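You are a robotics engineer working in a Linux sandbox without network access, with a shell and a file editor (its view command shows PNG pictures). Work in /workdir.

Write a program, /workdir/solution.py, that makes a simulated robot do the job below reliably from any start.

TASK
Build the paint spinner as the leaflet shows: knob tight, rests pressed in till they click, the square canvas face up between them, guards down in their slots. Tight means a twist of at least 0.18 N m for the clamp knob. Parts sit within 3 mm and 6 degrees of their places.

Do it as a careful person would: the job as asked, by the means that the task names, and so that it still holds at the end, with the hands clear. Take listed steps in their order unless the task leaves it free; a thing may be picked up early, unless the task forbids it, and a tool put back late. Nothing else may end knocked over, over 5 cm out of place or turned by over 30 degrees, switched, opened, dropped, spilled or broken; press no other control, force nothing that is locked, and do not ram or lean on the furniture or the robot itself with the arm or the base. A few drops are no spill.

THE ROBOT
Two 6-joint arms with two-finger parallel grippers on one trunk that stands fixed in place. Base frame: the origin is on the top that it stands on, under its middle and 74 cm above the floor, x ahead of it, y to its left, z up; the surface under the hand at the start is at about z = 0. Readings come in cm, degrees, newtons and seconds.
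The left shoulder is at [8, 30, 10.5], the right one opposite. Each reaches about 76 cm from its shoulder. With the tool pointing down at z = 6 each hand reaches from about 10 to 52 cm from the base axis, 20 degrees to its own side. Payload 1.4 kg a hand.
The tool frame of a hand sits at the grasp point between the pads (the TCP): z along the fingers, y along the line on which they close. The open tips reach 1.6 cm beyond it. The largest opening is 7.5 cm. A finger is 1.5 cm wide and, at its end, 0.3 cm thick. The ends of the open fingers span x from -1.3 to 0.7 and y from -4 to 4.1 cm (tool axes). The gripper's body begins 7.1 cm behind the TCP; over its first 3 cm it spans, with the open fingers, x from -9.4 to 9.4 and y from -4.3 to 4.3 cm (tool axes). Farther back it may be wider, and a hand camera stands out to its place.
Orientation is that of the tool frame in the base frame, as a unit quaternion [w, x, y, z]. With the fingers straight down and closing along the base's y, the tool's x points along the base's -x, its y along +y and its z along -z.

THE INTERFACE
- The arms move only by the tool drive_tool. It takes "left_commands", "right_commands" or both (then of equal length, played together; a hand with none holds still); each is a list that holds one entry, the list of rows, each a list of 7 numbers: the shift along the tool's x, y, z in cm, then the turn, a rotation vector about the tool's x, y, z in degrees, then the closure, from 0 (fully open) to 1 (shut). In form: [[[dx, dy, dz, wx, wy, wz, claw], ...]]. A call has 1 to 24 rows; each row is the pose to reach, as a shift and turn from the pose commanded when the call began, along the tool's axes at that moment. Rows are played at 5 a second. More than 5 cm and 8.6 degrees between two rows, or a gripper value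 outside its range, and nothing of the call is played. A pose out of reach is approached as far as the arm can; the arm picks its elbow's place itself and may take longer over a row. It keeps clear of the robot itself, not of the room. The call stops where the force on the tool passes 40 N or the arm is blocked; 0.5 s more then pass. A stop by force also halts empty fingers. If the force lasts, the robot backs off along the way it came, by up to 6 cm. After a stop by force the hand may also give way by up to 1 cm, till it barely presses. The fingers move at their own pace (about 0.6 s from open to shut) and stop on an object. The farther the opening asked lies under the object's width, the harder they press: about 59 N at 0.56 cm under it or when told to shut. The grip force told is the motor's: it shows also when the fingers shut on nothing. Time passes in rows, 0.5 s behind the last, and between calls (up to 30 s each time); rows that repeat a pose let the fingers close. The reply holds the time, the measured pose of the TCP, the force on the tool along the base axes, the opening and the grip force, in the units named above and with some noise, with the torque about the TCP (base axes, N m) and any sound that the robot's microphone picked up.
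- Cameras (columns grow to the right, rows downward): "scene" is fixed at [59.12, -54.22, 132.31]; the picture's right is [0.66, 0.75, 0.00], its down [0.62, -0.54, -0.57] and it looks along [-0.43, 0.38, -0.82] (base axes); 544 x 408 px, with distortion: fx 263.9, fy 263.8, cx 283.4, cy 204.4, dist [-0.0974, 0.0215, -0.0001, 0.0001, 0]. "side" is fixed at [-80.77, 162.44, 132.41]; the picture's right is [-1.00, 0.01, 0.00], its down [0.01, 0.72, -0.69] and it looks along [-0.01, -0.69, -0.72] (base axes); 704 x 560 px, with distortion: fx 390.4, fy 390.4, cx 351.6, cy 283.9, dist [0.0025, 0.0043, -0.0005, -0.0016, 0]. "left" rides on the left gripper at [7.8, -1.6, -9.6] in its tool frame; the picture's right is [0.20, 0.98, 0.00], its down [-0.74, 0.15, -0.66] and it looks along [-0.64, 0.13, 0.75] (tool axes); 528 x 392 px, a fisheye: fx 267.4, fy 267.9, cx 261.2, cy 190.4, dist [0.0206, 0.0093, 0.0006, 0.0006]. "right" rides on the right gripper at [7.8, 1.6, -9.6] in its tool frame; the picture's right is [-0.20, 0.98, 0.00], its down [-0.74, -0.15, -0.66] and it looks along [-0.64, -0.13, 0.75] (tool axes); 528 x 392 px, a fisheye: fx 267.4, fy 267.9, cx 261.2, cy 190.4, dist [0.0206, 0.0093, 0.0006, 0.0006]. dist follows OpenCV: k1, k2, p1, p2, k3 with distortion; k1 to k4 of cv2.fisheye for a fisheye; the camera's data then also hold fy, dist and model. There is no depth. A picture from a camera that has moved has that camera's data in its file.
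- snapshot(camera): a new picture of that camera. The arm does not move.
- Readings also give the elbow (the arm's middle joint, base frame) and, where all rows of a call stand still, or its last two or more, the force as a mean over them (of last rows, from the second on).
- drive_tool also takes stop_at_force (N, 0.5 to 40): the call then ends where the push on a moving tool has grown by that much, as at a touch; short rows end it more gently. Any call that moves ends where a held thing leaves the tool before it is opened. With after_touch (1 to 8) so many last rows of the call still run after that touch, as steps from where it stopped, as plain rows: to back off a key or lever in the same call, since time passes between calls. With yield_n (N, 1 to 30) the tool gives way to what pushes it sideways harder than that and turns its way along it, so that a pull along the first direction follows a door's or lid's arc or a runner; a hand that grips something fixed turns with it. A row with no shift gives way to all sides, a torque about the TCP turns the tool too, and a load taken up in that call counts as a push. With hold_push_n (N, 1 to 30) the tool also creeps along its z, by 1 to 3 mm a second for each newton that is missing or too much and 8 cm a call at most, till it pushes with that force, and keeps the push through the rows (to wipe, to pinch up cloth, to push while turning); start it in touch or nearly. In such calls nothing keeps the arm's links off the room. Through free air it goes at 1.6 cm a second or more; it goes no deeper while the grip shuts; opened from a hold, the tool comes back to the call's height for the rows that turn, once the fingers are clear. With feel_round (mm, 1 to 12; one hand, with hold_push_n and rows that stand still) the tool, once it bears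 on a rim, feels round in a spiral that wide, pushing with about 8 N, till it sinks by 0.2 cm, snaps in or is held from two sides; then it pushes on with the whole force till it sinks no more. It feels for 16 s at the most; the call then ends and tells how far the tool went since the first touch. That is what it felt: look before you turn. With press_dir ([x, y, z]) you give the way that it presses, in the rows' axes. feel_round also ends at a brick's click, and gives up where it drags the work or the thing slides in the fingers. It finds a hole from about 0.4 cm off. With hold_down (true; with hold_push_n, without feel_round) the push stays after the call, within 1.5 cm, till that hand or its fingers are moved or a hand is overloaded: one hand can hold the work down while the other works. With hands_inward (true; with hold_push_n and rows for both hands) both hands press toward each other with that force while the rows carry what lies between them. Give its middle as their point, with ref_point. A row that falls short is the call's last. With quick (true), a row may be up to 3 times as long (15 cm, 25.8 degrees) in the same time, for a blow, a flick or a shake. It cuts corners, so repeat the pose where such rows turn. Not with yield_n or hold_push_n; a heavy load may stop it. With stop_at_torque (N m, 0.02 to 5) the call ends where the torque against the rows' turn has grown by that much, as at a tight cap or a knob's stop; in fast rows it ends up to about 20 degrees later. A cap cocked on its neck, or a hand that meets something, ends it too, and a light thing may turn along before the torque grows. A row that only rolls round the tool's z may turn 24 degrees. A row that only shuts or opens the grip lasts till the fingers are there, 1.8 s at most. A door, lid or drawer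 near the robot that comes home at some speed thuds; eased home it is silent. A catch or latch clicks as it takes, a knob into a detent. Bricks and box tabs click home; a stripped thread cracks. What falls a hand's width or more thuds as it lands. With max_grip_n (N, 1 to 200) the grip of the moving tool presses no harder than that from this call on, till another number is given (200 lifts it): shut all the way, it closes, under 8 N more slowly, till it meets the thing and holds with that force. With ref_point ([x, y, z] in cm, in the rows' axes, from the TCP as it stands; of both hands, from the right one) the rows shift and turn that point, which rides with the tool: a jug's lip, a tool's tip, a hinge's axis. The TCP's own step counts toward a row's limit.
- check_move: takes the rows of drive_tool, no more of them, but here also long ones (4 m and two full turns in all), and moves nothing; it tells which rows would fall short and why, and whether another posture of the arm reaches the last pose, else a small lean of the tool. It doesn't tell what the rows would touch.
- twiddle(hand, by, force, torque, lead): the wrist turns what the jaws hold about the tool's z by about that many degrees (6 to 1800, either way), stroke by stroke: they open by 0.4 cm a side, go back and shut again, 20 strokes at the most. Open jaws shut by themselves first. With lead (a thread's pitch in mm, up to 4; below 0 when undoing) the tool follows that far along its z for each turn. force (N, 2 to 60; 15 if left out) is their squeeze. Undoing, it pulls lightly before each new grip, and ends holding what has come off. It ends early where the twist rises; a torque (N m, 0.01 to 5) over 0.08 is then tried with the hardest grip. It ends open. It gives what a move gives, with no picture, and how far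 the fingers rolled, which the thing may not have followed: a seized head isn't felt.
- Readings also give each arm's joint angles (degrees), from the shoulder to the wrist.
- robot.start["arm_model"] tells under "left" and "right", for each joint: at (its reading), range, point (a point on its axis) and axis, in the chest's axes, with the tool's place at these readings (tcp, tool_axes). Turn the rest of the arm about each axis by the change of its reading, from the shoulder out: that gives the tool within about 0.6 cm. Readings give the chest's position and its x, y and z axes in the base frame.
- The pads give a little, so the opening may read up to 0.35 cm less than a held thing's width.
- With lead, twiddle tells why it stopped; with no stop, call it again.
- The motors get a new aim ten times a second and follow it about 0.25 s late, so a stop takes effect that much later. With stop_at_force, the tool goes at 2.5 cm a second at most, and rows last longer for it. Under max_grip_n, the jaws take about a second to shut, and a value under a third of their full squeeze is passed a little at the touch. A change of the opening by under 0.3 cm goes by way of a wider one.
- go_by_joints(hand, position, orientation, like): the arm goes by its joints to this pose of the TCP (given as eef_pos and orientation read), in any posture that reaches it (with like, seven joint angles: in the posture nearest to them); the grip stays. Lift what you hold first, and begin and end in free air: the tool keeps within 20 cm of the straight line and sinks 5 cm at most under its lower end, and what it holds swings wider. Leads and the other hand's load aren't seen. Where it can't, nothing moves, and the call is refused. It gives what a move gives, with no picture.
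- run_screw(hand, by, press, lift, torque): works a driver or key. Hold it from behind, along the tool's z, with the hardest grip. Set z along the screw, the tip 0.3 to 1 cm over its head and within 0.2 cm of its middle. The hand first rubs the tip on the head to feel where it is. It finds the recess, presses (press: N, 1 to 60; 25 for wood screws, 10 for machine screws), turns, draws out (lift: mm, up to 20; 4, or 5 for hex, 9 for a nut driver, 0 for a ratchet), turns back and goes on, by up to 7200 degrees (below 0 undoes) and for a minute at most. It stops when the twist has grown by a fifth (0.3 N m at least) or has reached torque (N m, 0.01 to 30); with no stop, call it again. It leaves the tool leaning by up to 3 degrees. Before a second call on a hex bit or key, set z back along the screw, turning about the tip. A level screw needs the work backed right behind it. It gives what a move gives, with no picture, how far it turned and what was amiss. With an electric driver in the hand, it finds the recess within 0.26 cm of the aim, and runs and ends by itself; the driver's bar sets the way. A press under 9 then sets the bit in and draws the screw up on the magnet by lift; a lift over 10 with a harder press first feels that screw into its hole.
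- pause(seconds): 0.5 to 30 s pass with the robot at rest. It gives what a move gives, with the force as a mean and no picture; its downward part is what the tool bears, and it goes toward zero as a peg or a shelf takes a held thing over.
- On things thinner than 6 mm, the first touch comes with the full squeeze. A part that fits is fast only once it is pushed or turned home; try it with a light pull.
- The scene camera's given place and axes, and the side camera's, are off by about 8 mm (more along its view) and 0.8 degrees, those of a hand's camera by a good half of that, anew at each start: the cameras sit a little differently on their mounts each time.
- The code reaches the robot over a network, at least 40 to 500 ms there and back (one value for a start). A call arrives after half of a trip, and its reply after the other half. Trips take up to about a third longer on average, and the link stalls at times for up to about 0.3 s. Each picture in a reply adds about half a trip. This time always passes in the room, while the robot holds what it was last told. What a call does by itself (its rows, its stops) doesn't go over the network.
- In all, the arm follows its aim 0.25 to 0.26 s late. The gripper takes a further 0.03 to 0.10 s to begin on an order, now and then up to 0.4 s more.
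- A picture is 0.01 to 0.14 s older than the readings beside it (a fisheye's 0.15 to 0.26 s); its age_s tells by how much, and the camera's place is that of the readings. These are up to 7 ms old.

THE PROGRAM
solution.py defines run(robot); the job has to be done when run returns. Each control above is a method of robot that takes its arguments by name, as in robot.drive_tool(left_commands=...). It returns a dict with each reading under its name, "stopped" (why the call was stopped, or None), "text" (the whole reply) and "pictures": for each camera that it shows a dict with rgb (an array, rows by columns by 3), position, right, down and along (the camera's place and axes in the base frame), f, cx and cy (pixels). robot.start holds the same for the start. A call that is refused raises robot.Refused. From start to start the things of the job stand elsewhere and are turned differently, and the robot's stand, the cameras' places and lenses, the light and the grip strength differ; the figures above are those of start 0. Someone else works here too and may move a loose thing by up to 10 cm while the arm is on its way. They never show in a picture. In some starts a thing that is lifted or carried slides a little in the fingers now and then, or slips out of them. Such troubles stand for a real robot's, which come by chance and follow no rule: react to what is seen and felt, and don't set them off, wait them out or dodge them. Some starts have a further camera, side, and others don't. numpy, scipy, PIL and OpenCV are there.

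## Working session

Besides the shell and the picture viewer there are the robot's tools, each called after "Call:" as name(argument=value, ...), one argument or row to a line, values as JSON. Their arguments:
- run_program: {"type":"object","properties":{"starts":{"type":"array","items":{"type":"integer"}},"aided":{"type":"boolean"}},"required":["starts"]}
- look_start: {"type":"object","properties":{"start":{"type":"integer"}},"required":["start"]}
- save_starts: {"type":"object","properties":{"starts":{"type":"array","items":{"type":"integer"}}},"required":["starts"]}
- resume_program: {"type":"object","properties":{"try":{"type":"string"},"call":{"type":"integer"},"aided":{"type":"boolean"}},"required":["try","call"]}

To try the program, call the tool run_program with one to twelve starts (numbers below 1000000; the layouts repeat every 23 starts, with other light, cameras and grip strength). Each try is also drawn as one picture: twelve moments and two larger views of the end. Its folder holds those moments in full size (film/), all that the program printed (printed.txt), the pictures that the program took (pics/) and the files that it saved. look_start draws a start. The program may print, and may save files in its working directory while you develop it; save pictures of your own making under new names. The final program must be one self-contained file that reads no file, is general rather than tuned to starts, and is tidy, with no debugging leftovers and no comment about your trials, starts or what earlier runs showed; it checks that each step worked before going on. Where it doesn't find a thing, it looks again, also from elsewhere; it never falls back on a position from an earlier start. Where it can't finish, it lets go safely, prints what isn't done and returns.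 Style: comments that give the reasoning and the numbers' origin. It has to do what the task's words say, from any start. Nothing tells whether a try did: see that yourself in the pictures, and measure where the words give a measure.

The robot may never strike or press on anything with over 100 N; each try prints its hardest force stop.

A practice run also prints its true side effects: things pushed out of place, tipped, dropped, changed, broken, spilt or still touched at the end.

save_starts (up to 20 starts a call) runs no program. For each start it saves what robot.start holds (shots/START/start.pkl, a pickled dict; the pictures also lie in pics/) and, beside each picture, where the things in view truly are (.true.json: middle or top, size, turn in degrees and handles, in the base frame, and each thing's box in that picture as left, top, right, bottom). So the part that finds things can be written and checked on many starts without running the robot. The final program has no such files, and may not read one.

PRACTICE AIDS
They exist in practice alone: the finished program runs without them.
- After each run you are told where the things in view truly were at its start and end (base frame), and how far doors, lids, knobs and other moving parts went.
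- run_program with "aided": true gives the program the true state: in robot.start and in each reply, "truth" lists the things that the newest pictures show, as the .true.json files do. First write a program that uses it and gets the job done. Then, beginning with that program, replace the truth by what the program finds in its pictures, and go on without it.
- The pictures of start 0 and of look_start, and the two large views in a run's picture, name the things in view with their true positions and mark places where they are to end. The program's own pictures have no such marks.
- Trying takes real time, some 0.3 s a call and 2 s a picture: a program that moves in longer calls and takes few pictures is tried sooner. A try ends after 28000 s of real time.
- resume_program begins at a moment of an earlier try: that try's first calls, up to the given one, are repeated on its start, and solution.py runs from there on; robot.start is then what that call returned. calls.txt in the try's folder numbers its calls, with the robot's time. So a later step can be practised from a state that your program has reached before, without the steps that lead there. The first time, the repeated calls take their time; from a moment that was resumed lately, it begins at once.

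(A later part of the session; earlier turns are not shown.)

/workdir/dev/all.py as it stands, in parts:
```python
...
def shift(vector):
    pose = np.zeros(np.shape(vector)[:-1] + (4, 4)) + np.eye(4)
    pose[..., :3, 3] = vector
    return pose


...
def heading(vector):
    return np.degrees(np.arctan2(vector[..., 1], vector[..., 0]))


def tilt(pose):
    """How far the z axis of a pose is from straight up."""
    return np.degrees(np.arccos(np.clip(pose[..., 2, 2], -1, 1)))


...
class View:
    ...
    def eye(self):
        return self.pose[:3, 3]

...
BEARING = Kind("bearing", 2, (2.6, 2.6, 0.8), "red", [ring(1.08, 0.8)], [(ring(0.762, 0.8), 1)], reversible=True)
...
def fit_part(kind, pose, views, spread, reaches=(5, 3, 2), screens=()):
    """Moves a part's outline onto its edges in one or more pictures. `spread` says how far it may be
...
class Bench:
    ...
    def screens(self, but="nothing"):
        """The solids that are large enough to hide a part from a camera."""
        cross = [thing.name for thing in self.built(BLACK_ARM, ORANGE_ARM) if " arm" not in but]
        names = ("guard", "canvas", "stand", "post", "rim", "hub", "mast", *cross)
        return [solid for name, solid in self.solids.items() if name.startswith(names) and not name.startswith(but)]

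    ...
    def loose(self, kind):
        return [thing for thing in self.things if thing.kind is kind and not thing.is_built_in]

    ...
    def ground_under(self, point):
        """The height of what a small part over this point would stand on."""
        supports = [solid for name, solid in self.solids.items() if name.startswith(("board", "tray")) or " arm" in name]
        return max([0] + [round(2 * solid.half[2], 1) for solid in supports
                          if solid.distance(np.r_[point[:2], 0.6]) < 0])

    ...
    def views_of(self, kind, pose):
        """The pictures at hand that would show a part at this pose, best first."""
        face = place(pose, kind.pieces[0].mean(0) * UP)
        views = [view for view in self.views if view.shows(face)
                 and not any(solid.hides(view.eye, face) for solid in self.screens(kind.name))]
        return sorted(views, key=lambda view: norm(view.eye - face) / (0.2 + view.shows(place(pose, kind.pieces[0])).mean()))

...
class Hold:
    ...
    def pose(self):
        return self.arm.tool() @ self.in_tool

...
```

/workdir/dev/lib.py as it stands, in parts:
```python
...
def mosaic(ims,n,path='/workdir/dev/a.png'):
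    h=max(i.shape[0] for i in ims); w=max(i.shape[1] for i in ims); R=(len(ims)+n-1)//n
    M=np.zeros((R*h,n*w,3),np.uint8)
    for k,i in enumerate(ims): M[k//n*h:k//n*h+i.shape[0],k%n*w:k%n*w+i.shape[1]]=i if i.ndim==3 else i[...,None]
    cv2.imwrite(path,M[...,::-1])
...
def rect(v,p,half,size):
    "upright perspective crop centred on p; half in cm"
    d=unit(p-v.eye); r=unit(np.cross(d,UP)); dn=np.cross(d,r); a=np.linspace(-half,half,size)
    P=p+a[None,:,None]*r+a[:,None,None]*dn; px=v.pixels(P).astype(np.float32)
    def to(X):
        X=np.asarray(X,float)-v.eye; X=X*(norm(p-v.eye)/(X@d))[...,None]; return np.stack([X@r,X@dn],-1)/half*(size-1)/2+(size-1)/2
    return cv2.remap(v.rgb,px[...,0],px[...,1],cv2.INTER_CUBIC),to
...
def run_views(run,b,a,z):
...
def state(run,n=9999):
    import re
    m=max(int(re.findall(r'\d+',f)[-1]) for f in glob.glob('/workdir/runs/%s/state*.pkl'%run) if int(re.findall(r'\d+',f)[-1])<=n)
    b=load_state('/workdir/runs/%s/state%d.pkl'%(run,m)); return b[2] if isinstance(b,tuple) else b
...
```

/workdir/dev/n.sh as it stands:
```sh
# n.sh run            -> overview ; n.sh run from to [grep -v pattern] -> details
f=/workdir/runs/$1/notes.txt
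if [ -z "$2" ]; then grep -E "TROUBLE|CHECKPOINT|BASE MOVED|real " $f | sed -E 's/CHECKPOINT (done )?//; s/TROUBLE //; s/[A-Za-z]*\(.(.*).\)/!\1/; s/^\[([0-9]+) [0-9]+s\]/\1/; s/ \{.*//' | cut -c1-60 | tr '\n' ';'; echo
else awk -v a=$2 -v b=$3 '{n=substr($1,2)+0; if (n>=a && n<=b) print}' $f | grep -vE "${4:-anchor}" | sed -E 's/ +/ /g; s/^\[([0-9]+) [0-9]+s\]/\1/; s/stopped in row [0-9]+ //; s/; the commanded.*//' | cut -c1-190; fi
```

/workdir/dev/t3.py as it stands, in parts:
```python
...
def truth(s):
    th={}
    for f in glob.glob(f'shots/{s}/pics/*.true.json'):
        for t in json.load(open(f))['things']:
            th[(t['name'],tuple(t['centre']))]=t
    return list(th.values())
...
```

```bash
cd /workdir && cat dev/src/60_*.py
```

```text
# ---------------------------------------------------------------- handling

# The last 2.8 cm of a finger's gripping face, as points (x, z) of the tool frame.
PAD = grid(np.arange(-3, 0.56, 0.05), np.arange(-1.2, 1.61, 0.05))
PAD = PAD[PAD[:, 0] > -0.72 - 0.89 * (1.4 - PAD[:, 1]).clip(0)]
# How far the fingers reach down a part's sides: to 1.5 mm and more above its underside.
BITE = {BEARING: 0.66, SPACER: 1.1, HUB: 1.9, BLACK_ARM: 0.95, ORANGE_ARM: 0.95, KNOB: 1.4, REST: 1.25, GUARD: 2.6}
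# From how far the hand comes in, and goes out, along its fingers.
APPROACH = {CANVAS: 4.6, GUARD: 4.0}
# Room for a part that slides out along the fingers while it is carried.
SLIDE = 2.0
# The height of the point that meets the pin or the hole first.
MOUTH = {ORANGE_ARM: 0.6, REST: -0.9}


def symmetries(kind):
    return turn(2, np.arange(0, 360, 15 if kind.is_round else 360 / kind.turns))


def side_grasps(kind, leans=range(-84, 91, 6)):
    """Tool poses that grip a part across its y axis, and what speaks against each. The tool may
    lean about that axis, since the wrist's stop rules out an upright tool far from the shoulder."""
    options = []
    # An arm is held beside its notch, where the other arm is to lie, best with the notch in view.
    places = {0: 0} if kind.is_round else {3: 0, 4.5: 0.4, 6.2: 1, 7.5: 2, -3.4: 1.5, -5.5: 2, -7.4: 3}
    if kind is GUARD:
        places = {x: (x / 7) ** 2 for x in np.arange(-9.6, 9.7, 1.6)}
    # The less the tool leans, the more steeply its camera looks on a rest, and the better it tells its place.
    best_lean, leeway = {REST: (-6, 22), GUARD: (6, 45)}.get(kind, (6, 22))
    for lean in leans:
        tool = hand_down(0, lean)
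        pad = PAD @ tool[:3, [0, 2]].T
        low = pad[:, 2].min()
        offset = [-pad[pad[:, 2] < low + BITE[kind], 0].mean(), 0, kind.size[2] - BITE[kind] - low]
        if kind.is_round and not -36 <= lean <= 48:
            offset = kind.middle - place(tool, [-0.15, 0, 1.6 - 0.22 * kind.size[0]])
        options += [(shift([x, 0, 0]) @ shift(offset) @ tool, cost + ((lean - best_lean) / leeway) ** 2)
                    for x, cost in places.items()]
    tools, costs = map(np.array, zip(*options))
    return kind.size[1], tools, tools, tools, costs


def face_grasps(kind):
    """A disc that stands on its rim may also be gripped by its two faces."""
    around, side = grid(range(0, 360, 15), [-90, 90]).T
    tools = shift(kind.middle) @ turn(2, around) @ turn(0, side) @ shift([0.15, 0, -1.1])
    return kind.size[2], tools, tools, tools, np.zeros(len(tools))


def all_grasps(thing, by_faces):
    """The width gripped, the tool's poses before the grip, in it and after it, and the costs."""
    if thing.kind is CANVAS:
        return canvas_grasps()
    if by_faces:
        return face_grasps(thing.kind)
    return side_grasps(thing.kind, range(-180, 180, 10)) if tilt(thing.pose) > 60 else side_grasps(thing.kind)


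def canvas_grasps():
    """The canvas is wider than the hand opens, so it is gripped by its thickness, beside the middle
    of an edge, where a rest will be. Near the bench the hand has to dip; the canvas then tips by as
    much when the fingers shut. Where it has to dip over the rests too, the far edge is set down first."""
    options = []
    for side, (along, slant), roll, dip, last_dip in itertools.product(
            (-1, 1), [(4, -15), (4, 0), (4.2, 15), (4.6, 30), (5.1, 45)], (-90, 90), range(4, 25, 4), (0, 2.5, 5, 8)):
        at = upright([-5.1, side * along, 0.9], -side * slant)
        taking, holding, leaving = (at @ hand_down(0, 90 - d) @ turn(2, roll) @ shift([0.6, 0, -0.3]) for d in (dip, 0, last_dip))
        options.append((taking, holding, leaving, (dip / 12) ** 2 + (last_dip / 4) ** 2))
    return CANVAS.size[2], *map(np.array, zip(*options))


class Seat:
    """Where a part may end: `places` in the frame of the bench under its `carrier` (a built-in thing, or else
    the base), what speaks against each, and the `depth` that it slides down from where it first meets it."""

    def __init__(self, bench, carrier, places, depth, costs=0.0, is_final=True):
        self.bench, self.carrier, self.places, self.depth = bench, carrier, places.reshape(-1, 4, 4), depth
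        self.costs, self.is_final = np.zeros(len(self.places)) + costs, is_final

    def headroom(self, kind):
        """The height from which a part starts down."""
        return self.depth + (1.5 + SLIDE if kind is GUARD else 2.5)

    @property
    def frame(self):
        return flattened(self.carrier.pose) if self.carrier else self.bench.base


class Hold:
    """How a part is to be taken and where to, and then how it sits in the hand. `taking`, `holding` and
    `leaving` are the tool's poses relative to the part before the grip, in it and after it."""

    def __init__(self, arm, thing, source, grasp, opening, way_out, seat, spot, cost):
        self.arm, self.thing, self.kind, self.source = arm, thing, thing.kind, source
        self.width, self.taking, self.holding, self.leaving = grasp
        self.opening, self.way_out, self.seat, self.spot, self.cost = opening, way_out, seat, spot, cost
        self.in_tool = inverse(self.holding)
        self.in_camera = inverse(arm.mount()) @ self.in_tool
        self.mouth, self.misses = MOUTH.get(self.kind, 0) * UP, -1

    @property
    def pose(self):
        return self.arm.tool() @ self.in_tool

    @property
    def solid(self):
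        return Solid(self.pose @ shift(self.kind.middle), self.kind.size / 2 + 0.1)

    @property
    def goal(self):
        """The part's pose when the fingers are to open. If it is tipped, its lowest edge is on the seat."""
        tipped = self.leaving @ inverse(self.holding)
        return self.seat.frame @ self.spot @ shift(np.abs(tipped[2, :2] * self.kind.size[:2]).max() / 2 * UP - tipped[2, 3] * UP) @ tipped

    @property
    def height(self):
        return place(self.pose, self.mouth)[2] - place(self.goal, self.mouth)[2]

    def tool_at(self, height):
        return shift(height * UP) @ self.goal @ inverse(self.in_tool)


class Hands(Bench):
    """Takes parts up, carries them and brings them over their places."""

    def strain(self, arm, tools, opening, ignore=()):
        """What speaks against each series of tool poses: joints near their stops, things near the
        hand. At a series' first pose the fingertips may just touch the ground."""
        q = arm.joints_for(tools)
        room = np.minimum(room_in_joints(q), np.nan_to_num(q[..., 2] - STRAIGHT)).min(-1)
        costs, good = np.full(room.shape, np.inf), np.flatnonzero(room > 2)
        for first in range(0, len(good), 200):
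            some = good[first:first + 200]
            gaps = arm.clearance(q.reshape(room.size, -1, 6)[some], opening, NO_LOAD, ["clutter", *ignore],
                                 None if arm.other.is_busy else arm.other.parked)
            at_first, later = gaps[:, 0], gaps[:, 1:].min(1)
            costs.flat[some] = np.where(np.minimum(at_first + 0.15, later) > 0.05,
                                        3 * ramp(later, 0.7, 0) ** 2 + 4 * ramp(at_first, 0.05, -0.1), np.inf)
        return costs + 2 * ramp(room, 9, 2) ** 2 + (np.nan_to_num(q[..., 0, 4:] / [80, 200]) ** 2).sum(-1)

    def gap_at(self, points, thing, *ignore):
        """How far points are from all but one thing."""
        return np.min([solid.distance(points) for name, solid in self.solids.items()
                       if not name.startswith((thing.name, "clutter", *ignore))], 0)

    def way_out(self, thing):
        """The shift that frees a part: straight up, or aslant from under an overhang."""
        if thing.kind is GUARD:
            return ((POST_TOP - 0.3 if thing.is_built_in else 4.5) + SLIDE) * UP
        balls, lift = thing.kind.balls(), 3.0
        ways = np.array([UP] + [hand_down(0, 180 - slant, yaw)[:3, 2] for slant, yaw in grid([30, 55], range(0, 360, 30))])
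        points = place(thing.pose, balls[:, :3]) + ways[:, None, None] * lift * np.array([0.55, 0.8, 1])[:, None, None]
        gaps = (self.gap_at(points, thing, "stand") - balls[:, 3]).min((1, 2))
        return lift * ways[0 if gaps[0] > 0.35 else gaps.argmax()]

    def plan_hold(self, thing, seat, arms=None, by_faces=False):
        """The best way to take a thing so that the same hand can lower it into its seat, or None."""
        kind, best, back = thing.kind, None, shift(-APPROACH.get(thing.kind, 3.0) / 2 * UP)
        width, taking, holding, leaving, costs = all_grasps(thing, by_faces)
        sources, way_out = thing.pose @ symmetries(kind), self.way_out(thing)
        if kind.reversible and tilt(thing.pose) > 60:
            sources = np.vstack([sources, kind.turned_over(sources)])
        for arm in arms or (self.right, self.left):
            at = seat.frame @ seat.places[:, None] @ leaving
            series = [at, shift(0.6 * UP) @ at, at @ back @ back, shift(seat.headroom(kind) * UP) @ at]
            placing = self.strain(arm, np.stack(series, 2), width + 1, [thing.name]) + seat.costs[:, None]
            # The right hand does the work where it can, so that the left one is free to watch.
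            later = placing.min(0) + (costs if seat.is_final else 0.15 * costs.clip(max=12)) + (arm is self.left and kind is not GUARD)
            usable = np.flatnonzero(later < min(later.min() + 9, best.cost if best else np.inf))
            for spare, cost in ((2.2, 0), (1.1, 0.6), (0.6, 2)) if len(usable) else ():
                if best and best.cost < later.min() + cost:
                    break
                at = sources[:, None] @ taking[usable]
                series = [at, shift(0.6 * UP * (kind is not CANVAS)) @ at, at @ back, at @ back @ back]
                total = self.strain(arm, np.stack(series, 2), width + spare) + later[usable] + cost
                for tool in thing.bad_grasps:
                    total += 2.5 * ramp(norm((at - tool)[..., :3, :3]).max(-1), 0.7, 0.2)
                top, eyes = place(thing.pose, 2 * kind.middle), (at @ arm.mount())[..., :3, 3]
                total += 2 * np.any([solid.hides(top, eyes) for solid in self.screens(thing.name)], 0)
                good = np.isfinite(total)
                # A finger's side may brush a neighbour, but its tip must not come down on one.
                tips = place(at[good], grid([-0.7, 0.55], np.array([-1, 1]) * (width + spare + 0.7) / 2, [1.5]))
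                total[good] += 12 * ramp(self.gap_at(tips + 0.6 * UP, thing).min(-1), 0.65, 0.1) ** 2
                lifted = shift(np.outer([0, 0.2, 0.6, 1], way_out)) @ at[good][:, None]
                total[good] += 0.5 * self.strain(arm, lifted, width - 0.3, [thing.name])
                i, j = np.unravel_index(total.argmin(), total.shape)
                if total[i, j] < (best.cost if best else np.inf):
                    k = usable[j]
                    best = Hold(arm, thing, sources[i], (width, taking[k], holding[k], leaving[k]), width + spare, way_out,
                                seat, seat.places[placing[:, k].argmin()], total[i, j])
        return best

    def sight_loose(self, hold, reach):
        """Where the part lies as this hand's camera sees it, which cancels the errors of the hand's pose.
        One that something hides is taken to lie where it was last seen."""
        kind, view, screens = close_up(hold.kind), hold.arm.look(), self.screens(hold.thing.name)
        traced = trace(kind, hold.source, view, 1, screens)
        if traced is None or traced[-1] < 0.25 * kind.is_round:
            return
        slant = 0.02 if tilt(hold.source) < 5 else 2
        spread = [0.5, 0.5, 0.15 if slant < 1 else 0.5, slant + (kind is GUARD_FACE), slant, 0.01 if kind.is_round else 3]
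        starts = around(hold.source, reach)
        # The camera looks along a guard, so it cannot tell where that is lengthwise.
        if kind is GUARD_FACE:
            starts, spread[0] = hold.source @ shift(np.outer([0, -reach, reach], [0, 1, 0])), 0.12
        pose, score = best_of(kind, starts, [view], spread, screens, 0.62 if kind is GUARD_FACE else 0.8)
        # One picture tells little of the distance, so the part is slid along the line of sight to its known height.
        sight = place(pose, kind.middle) - view.eye
        if slant > 1:
            pose = shift(sight * (place(hold.source, kind.middle) - view.eye - sight)[2] / sight[2]) @ pose
        note('sight', kind.name, score, pose[:3, 3] - hold.source[:3, 3])
        if score < (0.36 if kind is HUB_BODY else 0.28):
            raise Lost(f"the {kind.name} is no longer where it was")
        hold.source = pose

    def reach_for(self, hold):
        """Brings the fingers round a part, steering by the hand's own camera."""
        arm, kind = hold.arm, hold.kind
        tool = hold.source @ hold.taking
        arm.travel(arm.joints_for(tool @ shift(-APPROACH.get(kind, 3.0) * UP)), hold.opening, 3, [arm.joints_for(tool)])
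        self.sight_loose(hold, 0.5)
        for _ in range(3):
            tool = hold.source @ hold.taking
            if arm.straight(tool, 0.7, 3, stop_at_force=22):
                raise Trouble(f"the fingers meet something beside the {kind.name}")
            arm.settle(tool, UP)
            self.sight_loose(hold, 0.25)
            miss = place(inverse(hold.source) @ arm.tool(), UP) - place(hold.taking, UP)
            if norm(miss * [0.4 if kind is GUARD else 1, 1, 1]) < 0.25:
                break

    def drag(self, hold):
        """Presses the corner of the shut fingertips on a part and draws it along."""
        arm = hold.arm
        for way in (0 * UP, hold.way_out):
            arm.straight(shift(way) @ arm.tool(arm.aim), 0.4, 2, hold_push_n=4, press_dir=arm.down)
            note('drag', sense(arm), arm.tool()[:3, 3], [t['centre'] for t in REC.last_truth if t['name'] == TN[hold.kind.name]])
        self.put(hold.thing, shift(hold.way_out) @ hold.source)
        arm.retreat(0, 3)

    def take(self, hold):
        arm, kind = hold.arm, hold.kind
        found = inverse(hold.source) @ arm.tool()
        if kind is CANVAS:
            arm.straight(shift(-8 * hold.taking[2, 2] * UP) @ arm.tool(arm.aim), 0.4, 2, 0, max_grip_n=10)
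        if abs(arm.grip(0, 50) - hold.width + 0.1) > 0.4:
            raise Lost(f"the fingers shut to {arm.width} cm on the {kind.name}")
        # The pads centre the part and square it between them; along them it stays as it was found.
        off = untwist(inverse(hold.taking) @ found) * [1, 0, 1, 0, 1, 0]
        hold.in_tool = inverse(hold.holding @ twist(off))
        hold.in_camera = inverse(arm.mount()) @ hold.in_tool
        note('gripped', arm.width, off)
        self.put(hold.thing, None)
        hold.thing.is_built_in = False
        balls = kind.balls()
        arm.load = np.c_[place(hold.in_tool, balls[:, :3]), balls[:, 3]]
        if kind is GUARD:
            arm.load[1::2, 2] += SLIDE
        arm.straight(shift(hold.way_out) @ arm.tool(arm.aim), 0.8, 1)
        self.check_grip(hold)

    @staticmethod
    def check_grip(hold):
        if abs(hold.arm.width - hold.width + 0.1) > min(0.4, hold.width / 2):
            raise Lost(f"the {hold.kind.name} has slipped from the fingers")

    def look_at_base(self, arm, screens=()):
        """A picture from this hand and one from the other."""
        return [self.anchored(each.look(), screens) for each in (arm, arm.other)]

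    def anchored(self, view, screens=()):
        """Sets a picture's camera pose right by the marks on the tray or, where they are hidden, by the posts."""
        sighting = sight_base(view, self.base)
        if not sighting:
            guess = guess_base(view)
            sighting = guess is not None and sight_base(view, flattened(guess), (1, 0.5), 7)
        if sighting:
            seen, doubt, is_firm = view.pose @ sighting.seen, 0.04, sighting.marks >= 7
        else:
            screens = [*screens, *self.screens(("post", "rim")), view.arm.other]
            shown = (trace(POSTS, self.base, view, 1, screens) or [0])[-1]
            seen, score = best_of(POSTS, around(self.base, 0.8), [view], [0.25, 0.25, 0.15, 0.2, 0.2, 0.4], screens,
                                  0.55 if shown > 0.3 else -1)
            doubt, is_firm = 0.08, shown > 0.4 and score > 0.6
            note('anchor posts', view.arm.hand, shown, score)
            if shown < 0.08 or score < 0.5:
                view.doubt = 0.22
                return view
        off = place(seen, MARK_POINTS) - place(self.base, MARK_POINTS)
        note('anchor', view.arm.hand, sighting.marks if sighting else 0, off.mean(0))
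        if norm(off[:, :2]).max() > 0.9 and is_firm:
            self.move_base(seen)
        view.pose, view.doubt = self.base @ inverse(seen) @ view.pose, doubt
        return view

    def post_watcher(self, hold, anew=False):
        """Puts the free hand where its camera sees the held part past the other hand, and from another side
        than that does or, `anew`, than it did itself. It should see the tray's marks or the posts as well."""
        arm, is_guard = hold.arm.other, hold.kind is GUARD
        points = place(shift(-UP) @ hold.pose, grid([-10.8, 10.8], [0], [-2, 0.5, 4, 8, 12]) if is_guard
                       else self.rng.permutation(hold.kind.balls())[:16, :3])
        middle, screens = points.mean(0), self.screens() + [hold.arm]
        q, cameras = self.camera_postures(arm, middle, 24, 50, width=1.1 if is_guard else 0.45)
        q, cameras = np.vstack([arm.q, q]), np.vstack([[arm.tool() @ arm.mount()], cameras])
        sights = cameras[:, :3, 3] - middle
        merit = (2 * self.would_show(arm, cameras, points, screens).mean(1) - norm(sights) / 40
                 - np.abs(q - arm.q).max(1) / 600 - 2 * ramp(hold.arm.gap_to(*arm.balls(q)), 8, 3))
        sights = unit(sights)
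        if is_guard:
            posts = place(hold.goal, grid([-13, -9.9, 9.9, 13], [-1.8, 1.8], [3, 6.4]))
            merit += (1.5 * ramp(np.abs(sights @ hold.goal[:3, 1]), 0.1, 0.45)
                      + 2 * self.would_show(arm, cameras, posts, screens).mean(1))
        else:
            marks = place(self.base, MARK_POINTS)
            sharp = ramp(self.sharpness(self.narrow_view[arm], cameras, marks), 2.5, 5)
            merit += (norm(np.cross(sights, unit((hold.arm.tool() @ hold.arm.mount())[:3, 3] - middle))) - 0.7 * sights[:, 2] ** 2
                      + 1.2 * (sharp * self.would_show(arm, cameras, marks, screens)).mean(1))
        merit[0] += 0.35
        merit -= anew * ramp(sights @ sights[0], 0.8, 1)
        for best in np.argsort(-merit)[:2]:
            with contextlib.suppress(OutOfReach):
                return best and arm.travel(q[best], 0.5, 3)

    def fit_built(self, thing, pose, views, screens, reach=0.45, may_tip=True):
        """Fits a built-in part that may have shifted or turned a little from `pose`."""
        kind = close_up(thing.kind)
        screens = [*screens, *self.screens(kind.name), *(self.solids[other.name] for other in self.built(KNOB, REST)
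                                                         if other is not thing)]
        spread = [0.25, 0.25, *([0.2, 1, 1] if may_tip else [0.04, 0.3, 0.3]), 0.01 if kind.is_round else 5]
        return best_of(kind, around(pose, reach), views, spread, screens, 0.55 if reach else -1)

    def sight_held(self, hold, views):
        """Measures how the part sits in the hand; views[0] is that hand's own. Returns whether it was made out."""
        kind, start = close_up(hold.kind), views[0].pose @ hold.in_camera
        screens, across = self.screens() + [hold.arm], np.abs(hold.in_tool[1, :3])
        starts, is_found = [start], True
        spread = np.r_[0.25 - 0.12 * across, 1 + 3 * across] * [1, 1, 1, 1, 1, 0.01 if kind.is_round else 1]
        # A large part may have slid out along the fingers, or swung about the pads, and still be held.
        if kind is GUARD_FACE:
            found = seek_guard(start, views[1], screens)
            is_found = found is not None
            starts, spread = ([found], [0.4, 0.25, 0.4, 0.7, 2, 0.7]) if is_found else (starts, spread / 2)
        elif not kind.is_round:
            slides, swings = grid(np.arange(0, SLIDE if kind is CANVAS else 0.1, 0.6), [0, -7, 7]).T
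            starts = start @ inverse(hold.in_tool) @ shift(np.outer(slides, UP)) @ turn(1, swings) @ hold.in_tool
        pose, score = best_of(kind, starts, views, spread, screens, 0.62, (8, 5, 3, 2, 1.5))
        note('held', kind.name, score, untwist(inverse(start) @ pose), rel(self, pose), '' if is_found else 'UNSEEN', tell(hold.kind))
        hold.in_camera, hold.in_tool = inverse(views[0].pose) @ pose, inverse(hold.arm.tool()) @ pose
        return is_found and score > 0.25

    def bring(self, hold, height):
        """Moves the held part through free air till its mouth is exactly over its place."""
        hold.arm.straight(hold.tool_at(height), 0.7, 3)
        hold.arm.settle(hold.tool_at(height), place(hold.in_tool, hold.mouth))

    def slide(self, hold, height, step=0.4, **options):
        """Takes the held part straight down or up."""
        arm = hold.arm
        tool = arm.tool(arm.aim)
        way = place(hold.goal, hold.mouth) + height * UP - place(tool @ hold.in_tool, hold.mouth)
        stopped = arm.straight(shift(way) @ tool, step, 2, **options)
        note('slide', height, rel(self, hold.pose), sense(arm), tell(hold.kind))
        return stopped

    def move_cross(self, move):
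        """Notes that the cross has moved, with all that is on it."""
        for thing in self.built(BLACK_ARM, ORANGE_ARM, KNOB, REST, CANVAS):
            self.put(thing, move @ thing.pose)

    def spin(self, angle):
        axis = shift(self.built(ORANGE_ARM)[0].pose[:3, 3])
        self.move_cross(axis @ turn(2, angle) @ inverse(axis))

    def sight_cross(self, views, screens=()):
        """Follows the cross, which spins at a touch. The arm laid last shows best. The one under it
        lies square to it but for 2 degrees of play."""
        arms = self.built(ORANGE_ARM, BLACK_ARM) * (not self.built(CANVAS))
        for upper in arms[:1]:
            best, best_score = upper.pose, 0.3
            for angle in sorted(range(-88, 89, 8), key=abs):
                pose, score = self.fit_built(upper, upper.pose @ turn(2, angle), views, screens, 0 if angle else 0.45, False)
                if score - abs(angle) / 600 > best_score and norm((pose - self.base)[:2, 3]) < 0.9:
                    best, best_score = pose, score
                if best_score > 0.7 or self.left.is_busy or self.right.is_busy:
                    break
            note('cross', best_score, rel(self, best), tell(upper.kind))
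            self.move_cross(flattened(best) @ inverse(flattened(upper.pose)))
        for lower in arms[1:]:
            square = min(arms[0].pose @ turn(2, [90, 270]), key=lambda pose: np.abs(pose - lower.pose).sum())
            pose, score = self.fit_built(lower, square, views, screens, 0, False)
            off = untwist(inverse(square) @ pose)
            note('lower', score, rel(self, pose), tell(lower.kind))
            is_likely = score > 0.3 and norm(off[:2]) < 0.4 and abs(off[5]) < 3.5
            self.put(lower, shift(ARM_Z * UP) @ flattened(pose if is_likely else square))
        for rest in self.built(REST):
            self.put(rest, min(self.holes(), key=lambda hole: norm(hole[2][:3, 3] - rest.middle))[2])

    def holes(self):
        """The four places for rests: the arm, the turn to its end, and the pose there with x pointing outward."""
        return [(thing, end, flattened(thing.pose) @ turn(2, end) @ shift([HOLE_AT, 0, KNOB_Z]))
                for thing in self.built(ORANGE_ARM, BLACK_ARM) for end in (0, 180)]

    def carry(self, hold):
        """Carries the part over its place and posts the other hand to watch."""
        arm = hold.arm
        arm.travel(arm.joints_for(hold.tool_at(hold.seat.headroom(hold.kind))), None, 2, [arm.joints_for(hold.tool_at(0))])
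        self.check_grip(hold)
        if hold.seat.is_final and not arm.other.is_busy:
            self.post_watcher(hold)

    def aim(self, hold):
        """Measures where the held part is, and the cross if it goes there. A hand that holds the cross
        sees little, so the other then goes by its own picture alone, which shows both."""
        is_alone = hold.arm.other.is_busy
        views = [hold.arm.look()] if is_alone else self.look_at_base(hold.arm, [hold.solid])
        is_seen = self.sight_held(hold, views)
        if hold.seat.carrier and (is_alone or hold.height > hold.seat.depth + 1.3):
            self.sight_cross(views, [hold.arm, hold.solid])
        return is_seen or is_alone

    def hover(self, hold, gap=0.3):
        """Brings the part to `gap` over where it first meets its seat, measuring twice on the way. After
        two misses the measure is likely to be off again, so the part is aimed 2.5 mm to one side after another."""
        hold.misses += 1
        for height in (1.8 * gap, gap):
            if not self.aim(hold):
                self.post_watcher(hold, True)
                self.aim(hold)
            hold.in_tool = hold.in_tool @ shift(place(turn(2, 120 * hold.misses), [0.25 * (hold.misses > 1), 0, 0]))
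            self.bring(hold, hold.seat.depth + height)

    @staticmethod
    def feel(hold, width=4):
        """Has a part that bears on a rim feel round for its way in. Returns whether it sank."""
        arm, before = hold.arm, hold.height
        arm.send(np.array([arm.command] * 2), hold_push_n=7, feel_round=width, press_dir=arm.down)
        note('felt', hold.height - before, sense(arm), tell(hold.kind))
        return hold.height < before - 0.3

    def insert(self, hold):
        """Lowers the part into its seat. It first goes 5.5 mm in, which makes about 8 N if it bears on the rim
        instead. Arm and fingers give by more than their readings tell, so cameras and force judge which it is."""
        depth = hold.seat.depth
        for _ in range(5):
            self.hover(hold)
            self.slide(hold, depth - 0.55)
            self.aim(hold)
            is_free = hold.height < depth - 0.3 and hold.arm.force[2] < 4.5
            for _ in range(3):
                if not (is_free or self.feel(hold) or hold.height < 0.25):
                    break
                self.slide(hold, -0.35, stop_at_force=12)
                if hold.height < 0.25:
                    return hold.arm.ease()
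                is_free = False
            self.slide(hold, depth + 2, 0.7)
            hold.arm.accept_position()
        raise Trouble(f"the {hold.kind.name} does not go into its place")

    def set_down(self, hold):
        self.slide(hold, -0.25, 0.6, stop_at_force=10)
        hold.arm.ease()

    def let_go(self, hold):
        arm, kind = hold.arm, hold.kind
        arm.grip(hold.width + 1.2)
        arm.load = NO_LOAD
        self.put(hold.thing, hold.seat.frame @ hold.spot)
        arm.retreat(APPROACH.get(kind, 3.0))

    def put_back(self, hold):
        """Returns a part that is in the hand to where it was taken from."""
        hold.seat = Seat(self, None, inverse(self.base) @ hold.source, hold.way_out[2] - 2.5, is_final=False)
        hold.spot, hold.leaving = hold.seat.places[0], hold.taking
        hold.arm.travel(hold.arm.joints_for(hold.tool_at(hold.way_out[2])), None, 2)
        self.bring(hold, hold.way_out[2] - 1)
        self.set_down(hold)
        self.let_go(hold)
```

```bash
cd /workdir/dev && cat lib.py | head -120; cat /tmp/t.py; sh n.sh 028_start132 | cut -c1-220 | tail -30
```

```text
import glob,pickle,sys,time
exec(compile(''.join(open(f).read() for f in sorted(glob.glob('/workdir/dev/src/*.py'))),'/workdir/dev/all.py','exec'))
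open('/workdir/dev/all.py','w').write(''.join(open(f).read() for f in sorted(glob.glob('/workdir/dev/src/*.py'))))
np.set_printoptions(precision=2,suppress=True,linewidth=170)
def note(*a): print(*a)
class _R: pass
def load_views(path):
    D=pickle.load(open(path+'/views.pkl','rb')); st=pickle.load(open('/workdir/shots/3/start.pkl','rb')); r=_R(); r.start=st
    arms={h:Arm(r,h,{}) for h in SIDE}; V=[]
    for d in D['views']:
        a=arms[d['hand']]; a.errors=d['errors']; a.width=d['width']
        v=View(dict(st['pictures'][d['hand']],rgb=cv2.imdecode(d['rgb'],1)),a,d['q']); v.tag=d['tag']; V.append(v)
    for a in arms.values(): a.colour_cast=measure_colour_cast([v for v in V if v.arm is a][:8],D['base'])
    D['V']=V; del D['views']; return D
def mosaic(ims,n,path='/workdir/dev/a.png'):
    h=max(i.shape[0] for i in ims); w=max(i.shape[1] for i in ims); R=(len(ims)+n-1)//n
    M=np.zeros((R*h,n*w,3),np.uint8)
    for k,i in enumerate(ims): M[k//n*h:k//n*h+i.shape[0],k%n*w:k%n*w+i.shape[1]]=i if i.ndim==3 else i[...,None]
    cv2.imwrite(path,M[...,::-1])
def crop(v,p,half,size,img=None):
    c=v.pixels(np.array(p,float)) if len(p)==3 else np.array(p,float); s=size/(2*half)
    M=np.array([[s,0,size/2-s*c[0]],[0,s,size/2-s*c[1]]]); return cv2.warpAffine(v.rgb if img is None else img,M,(size,size),flags=cv2.INTER_CUBIC),M
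def rect(v,p,half,size):
    "upright perspective crop centred on p; half in cm"
    d=unit(p-v.eye); r=unit(np.cross(d,UP)); dn=np.cross(d,r); a=np.linspace(-half,half,size)
    P=p+a[None,:,None]*r+a[:,None,None]*dn; px=v.pixels(P).astype(np.float32)
    def to(X):
        X=np.asarray(X,float)-v.eye; X=X*(norm(p-v.eye)/(X@d))[...,None]; return np.stack([X@r,X@dn],-1)/half*(size-1)/2+(size-1)/2
    return cv2.remap(v.rgb,px[...,0],px[...,1],cv2.INTER_CUBIC),to
SURVEYS=['runs/007_start0','runs/007_start3']+sorted(glob.glob('runs/008_*'))
TN={'bearing':'ball bearing','spacer':'brass spacer','hub':'spinner hub','black arm':'black spinner arm','orange arm':'orange spinner arm','knob':'clamp knob','rest':'canvas rest','canvas':'square canvas','guard':'splash guard'}
def true_pose(D,k,t): return D['W']@upright(t['centre'],t['yaw'])@shift(-k.middle-UP*{'hub':1.3,'rest':.15}.get(k.name,0))
def draw(k,P,v,half=None,size=200,reach=2.5):
    im,to=rect(v,place(P,k.pieces[0].mean(0)*[0,0,1]),half or k.size.max()*.55+1.2,size); tr=trace(k,P,v,reach)
    if tr:
        for p,m in zip(to(place(P,tr[0])),tr[3]): cv2.circle(im,tuple((p*8).round().astype(int)),5,(int(255*(1-m)),int(255*m),255*int(m<.5)),-1,cv2.LINE_AA,3)
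    return im
def wire(im,to,S,col=(0,255,0)):
    if S.is_round: E=[(a,b) for z in (-1,1) for R in [ring(S.half[0],z*S.half[2])] for a,b in zip(R,np.roll(R,1,0))]
    else:
        C=grid([-1,1],[-1,1],[-1,1]); E=[(a*S.half,b*S.half) for a in C for b in C if (b-a).sum()==2 and np.abs(b-a).sum()==2]
    for a,b in E:
        p=to(place(S.pose,np.linspace(a,b,8))); cv2.polylines(im,[np.clip(p*8,-1e5,1e5).round().astype(np.int32)],False,col,1,cv2.LINE_AA,3)
def bench_of(D):
    r=_R(); r.start=pickle.load(open('/workdir/shots/3/start.pkl','rb')); b=Bench(r); b.base=D['base']
    for a in b.arms:
        o=[v.arm for v in D['V'] if v.arm.hand==a.hand][0]; a.errors=o.errors; a.colour_cast=o.colour_cast
    b.add_base(); return b
def against_truth(b,W,truth):
    out=[]
    for t in b.things:
        k=t.kind; d=[(place(t.pose,k.middle+UP*{'hub':1.3,'rest':.15}.get(k.name,0))-place(W,np.array(u['centre'])),u['tilt']) for u in truth.get(TN.get(k.name,'spinner parts board'),[])]
        d=min(d,key=lambda x:norm(x[0])) if d else (np.ones(3)*9,0)
        if k is not BOARD and (5>norm(d[0])>.65 or norm(d[0])>7 or abs(d[0][2])>.3 or abs(d[1]-tilt(t.pose))>4 or not t.is_sure): out.append('%s %.2f %s tilt %d/%d'%(k.name,t.score,d[0].round(1),tilt(t.pose),d[1]))
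    return '; '.join(out+['NO '+k.name for k in KINDS if sum(t.kind is k for t in b.things)<k.count])
def why(b,arm,tools,opening,ignore=()):
    import collections
    q=arm.joints_for(tools.reshape(-1,4,4)); ok=room_in_joints(q)>2; C=collections.Counter(joints=int((~ok).sum())); best=(-99,)
    for i in np.flatnonzero(ok):
        c,r=arm.balls(q[i],opening,NO_LOAD); tot=float(arm.clearance(q[i],opening,NO_LOAD,('clutter','other arm',*ignore)))
        g={n:(s.distance(c)-r) for n,s in b.solids.items() if not n.startswith(('clutter',*ignore))}; n=min(g,key=lambda n:g[n].min())
        key='ok' if tot>.05 else 'wrist' if tot==-99 else 'own' if tot<g[n].min()-1e-6 else n[:8]+':%.1f'%r[g[n].argmin()]
        C[key]+=1
        if tot>best[0]: best=(round(tot,2),key,n,int(i),q[i].round())
    return C.most_common(7),best
def closeups(kinds=None,pat='*'):
    r=_R(); r.start=pickle.load(open('/workdir/shots/3/start.pkl','rb'))
    for f in sorted(glob.glob('/workdir/dev/data/%s.pkl'%pat)):
        for c in pickle.load(open(f,'rb')):
            if kinds and c['kind'] not in kinds: continue
            c['run']=f[18:-4]; c['k']=k=[k for k in KINDS if k.name==c['kind']][0]; c['V']=[]
            for d in c['views']:
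                a=Arm(r,d['hand'],{}); a.errors,a.colour_cast,a.width,a.q=d['errors'],d['cast'],d['width'],d['q']
                v=View(dict(d['pic'],rgb=cv2.imdecode(d['pic']['rgb'],1)),a,d['q']); v.pose,v.doubt=d['pose'],d['doubt']; c['V'].append(v)
            c['true']=true_pose(c,k,c['t']) if c['t'] else None
            yield c
def fits(pat,who=None,kind=None):
    r=_R(); r.start=pickle.load(open('/workdir/shots/3/start.pkl','rb'))
    def arm(hand,q,width,errors):
        a=Arm(r,hand,{}); a.q,a.width,a.errors=q,width,errors; return a
    for f in sorted(glob.glob('/workdir/dev/fits/%s.pkl'%pat)):
        for c in pickle.load(open(f,'rb')):
            if who and c['who'] not in who or kind and c['kind'] not in kind: continue
            V=[]
            for d in c['views']:
                a=arm(d['hand'],d['q'],d['width'],d['errors']); a.colour_cast=d['cast']
                v=View(dict(rgb=cv2.imdecode(d['png'],1),f=d['focal'][0],fy=d['focal'][1],cx=d['centre'][0],cy=d['centre'][1],dist=d['lens'][3::-1]),a,d['q']); v.pose,v.doubt=d['pose'],d['doubt']; V.append(v)
            c['views']=V; c['screens']=[Solid(*s) if len(s)==3 else arm(*s) for s in c['screens']]; c['kind']=k=globals()[c['kind']]; c['true']=None
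            if c['tbase']:
                W=c['base']@inverse(upright([*c['tbase']['centre'][:2],0],c['tbase']['yaw']+90)); c['centre']=k.middle+UP*{'hub':1.3,'rest':.15}.get(k.name,0)
                T=[(place(W,np.array(t['centre'])),t['tilt']) for t in c['truth'] if t['name']==TN[k.name]]
                if T: c['true'],c['tilt']=min(T,key=lambda t:norm(t[0]-place(c['pose'],c['centre'])))
            yield c
def load_state(path,n=3):
    class U(pickle.Unpickler):
        def persistent_load(s,k): return None if k=='REC' else globals()[k]
    _,truth,b,more=U(open(path,'rb')).load(); b.truth=truth; return b
def rel(*a): return ''
tell=sense=rel
def run_views(run,b,a,z):
    "views of a run's log (calls a..z) rebuilt with the arms of state b; no replay"
    L=pickle.load(open('/workdir/runs/%s/log.pkl'%run,'rb')); V={}; w={}
    for i,(n,k,r) in enumerate(L[:z+1]):
        for h in SIDE: w[h]=r.get(h+'_grip_width',w.get(h))
        if n=='snapshot' and i>=a:
            arm=b.left if k['camera']=='left' else b.right; p=r['pictures'][arm.hand]; p=dict(p,rgb=cv2.imdecode(p['rgb'],1)); keep=arm.width; arm.width=w[arm.hand]
            V[i]=v=arm.view_of(p,joints_of(arm.hand,pose_of_picture(p)@inverse(arm.read_mount))); v.n=i; v.truth=r.get('truth'); arm.width=keep
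    return V
def state(run,n=9999):
    import re
    m=max(int(re.findall(r'\d+',f)[-1]) for f in glob.glob('/workdir/runs/%s/state*.pkl'%run) if int(re.findall(r'\d+',f)[-1])<=n)
    b=load_state('/workdir/runs/%s/state%d.pkl'%(run,m)); return b[2] if isinstance(b,tuple) else b
def gfits(pat='*'):
    "held-guard holds; c['looks'] entries get views/screens by load_look"
    for f in sorted(glob.glob('/workdir/dev/gfits/%s.pkl'%pat)):
        yield from pickle.load(open(f,'rb'))
_ST=None
def load_look(c,k):
    global _ST
    if _ST is None: _ST=_R(); _ST.start=pickle.load(open('/workdir/shots/3/start.pkl','rb'))
exec(open('lib.py').read())
b=state('028_start128',189); t=b.loose(BEARING)[0]; b.put(t,shift([17.76,-32.25,0]))
old=b.strain
def st(arm,series,op,ig=()):
    c=old(arm,series,op,ig)
    if arm is b.right:
        print(np.isfinite(c).sum())
        for k in range(series.shape[1]): print(k,why(b,arm,series[:600,k],.1,ig))
    return c
b.strain=st
for a in b.arms: a.caution=-.2
h=b.plan_drag(t); print(h.cost,h.way_out)
b=state('028_start132',107); b.views=list(run_views('028_start132',b,10,107).values())
t=b.loose(BEARING)[0]; V=b.views_of(BEARING,t.pose)[:5]; print([(v.n,v.eye.round()) for v in V],b.ground_under(t.middle),[x.pose[:3,3] for x in b.loose(BOARD)],b.truth['spinner parts board'],t.is_sure,tilt(t.pose))
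for z in (0,1.2):
    p,s=fit_part(BEARING,shift([35.16,-33.76,z]),V,[1, 1, 0.02, 0.05, 0.05, 5],(5,3,2),b.screens('bearing')); print(p[:3,3],s,b.ground_under(p[:3,3]))
mosaic([rect(v,t.middle,8,260)[0] for v in V],5)
107 survey;107 !no hand can take the bearing ;107 !no hand can take the bearing ;107 !no hand can take the bearing ;107 real 427 cpu 96;
```

```bash
cd /workdir/dev && sh n.sh 028_start128 | cut -c1-220 | tail -40; ls ../runs/028_start128 ../runs/028_start132
```

```text
92 survey;130 lower bearing;189 spacer;204 !the bearing is no longer where it was ;242 !no hand can take the bearing ;242 !no hand can take the bearing ;242 !no hand can take the bearing ;242 real 687 cpu 115;
../runs/028_start128:
calls.txt
film
film.png
log.pkl
notes.txt
pics
printed.txt
solution.py
state130.pkl
state189.pkl
state92.pkl

../runs/028_start132:
calls.txt
film
film.png
log.pkl
notes.txt
pics
printed.txt
solution.py
state107.pkl
```

```bash
cd /workdir/dev && cat > /tmp/t.py <<'E'
exec(open('lib.py').read())
b=state('028_start132',107); b.views=list(run_views('028_start132',b,10,107).values())
for t in b.things: print(t.name,t.pose[:3,3],round(heading(t.pose[:3,0])),round(t.score,2),t.is_sure)
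print(type(b.truth)); 
T=b.truth if isinstance(b.truth,list) else sum(b.truth.values(),[]) if isinstance(list(b.truth.values())[0],list) else list(b.truth.values())
for u in T: print(u['name'],u.get('centre'),u.get('yaw'))
t=b.loose(BEARING)[0]; V=b.views_of(BEARING,t.pose)[:5]; print([(v.n,v.eye.round()) for v in V],b.ground_under(t.middle),t.is_sure,tilt(t.pose))
for z in (0,1.2):
    p,s=fit_part(BEARING,shift([35.16,-33.76,z]),V,[1, 1, 0.02, 0.05, 0.05, 5],(5,3,2),b.screens('bearing')); print(p[:3,3],s,b.ground_under(p[:3,3]))
mosaic([rect(v,t.middle,8,260)[0] for v in V],5)
E
python3 /tmp/t.py
```

```text
canvas 107 [ 45.06 -33.6    3.29] 90 0.86 True
board 108 [ 24.11 -36.85   0.01] 67 0.64 False
guard 103 [42.72 22.29  1.  ] 11 0.95 True
guard 100 [42.88 18.28  1.08] 12 0.88 True
guard 101 [44.87 14.45  1.  ] 11 0.8 True
guard 102 [45.42 10.34  0.95] 12 0.62 True
orange arm 112 [19.49 -6.77  0.01] 82 0.79 True
black arm 116 [11.31  8.86  0.01] 2 0.6 False
hub 120 [19.21 -9.46  1.2 ] 0 0.96 True
rest 121 [ 21.41 -42.4    1.2 ] 0 0.87 True
rest 123 [ 18.34 -34.83   1.2 ] -1 0.84 True
rest 122 [ 15.97 -40.09   1.2 ] -1 0.83 True
rest 124 [ 23.72 -37.11   1.2 ] 0 0.76 False
knob 128 [ 27.37 -44.93   1.2 ] 2 0.88 True
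bearing 129 [ 35.16 -33.76   0.01] 0 0.88 True
bearing 130 [ 40.65 -24.86  -0.01] 0 0.87 True
spacer 131 [13.02 -6.61  0.  ] -1 0.81 True
<class 'dict'>
spinner base [39.5, -9.0, 3.8] -90.0
ball bearing [42.4, -24.8, 0.4] 26.0
ball bearing [36.9, -33.5, 1.6] 113.0
brass spacer [15.0, -6.6, 0.7] 166.0
spinner hub [21.1, -9.4, 4.3] 110.0
black spinner arm [13.4, 8.8, 0.6] -179.0
orange spinner arm [21.4, -6.8, 0.6] -98.0
square canvas [46.8, -33.5, 4.2] -90.0
splash guard [44.7, 22.0, 7.5] 12.0
splash guard [45.5, 18.1, 7.5] 12.0
splash guard [46.3, 14.2, 7.5] 12.0
splash guard [47.1, 10.2, 7.5] 12.0
clamp knob [29.0, -44.8, 2.2] 67.0
canvas rest [23.1, -42.3, 2.2] 67.0
canvas rest [20.1, -34.7, 2.2] 67.0
canvas rest [25.5, -37.0, 2.2] 67.0
canvas rest [17.8, -40.0, 2.2] 67.0
[(30, array([ 40., -30.,  34.])), (34, array([ 27., -23.,  33.])), (11, array([ 36., -25.,  36.])), (47, array([ 31., -51.,  34.])), (17, array([18., -5., 28.]))] 0 True 0.0015623304241813027
[ 35.18 -33.78   0.02] 0.7451187111070807 0
[ 35.14 -33.66   1.19] 0.8414936393374662 0
```

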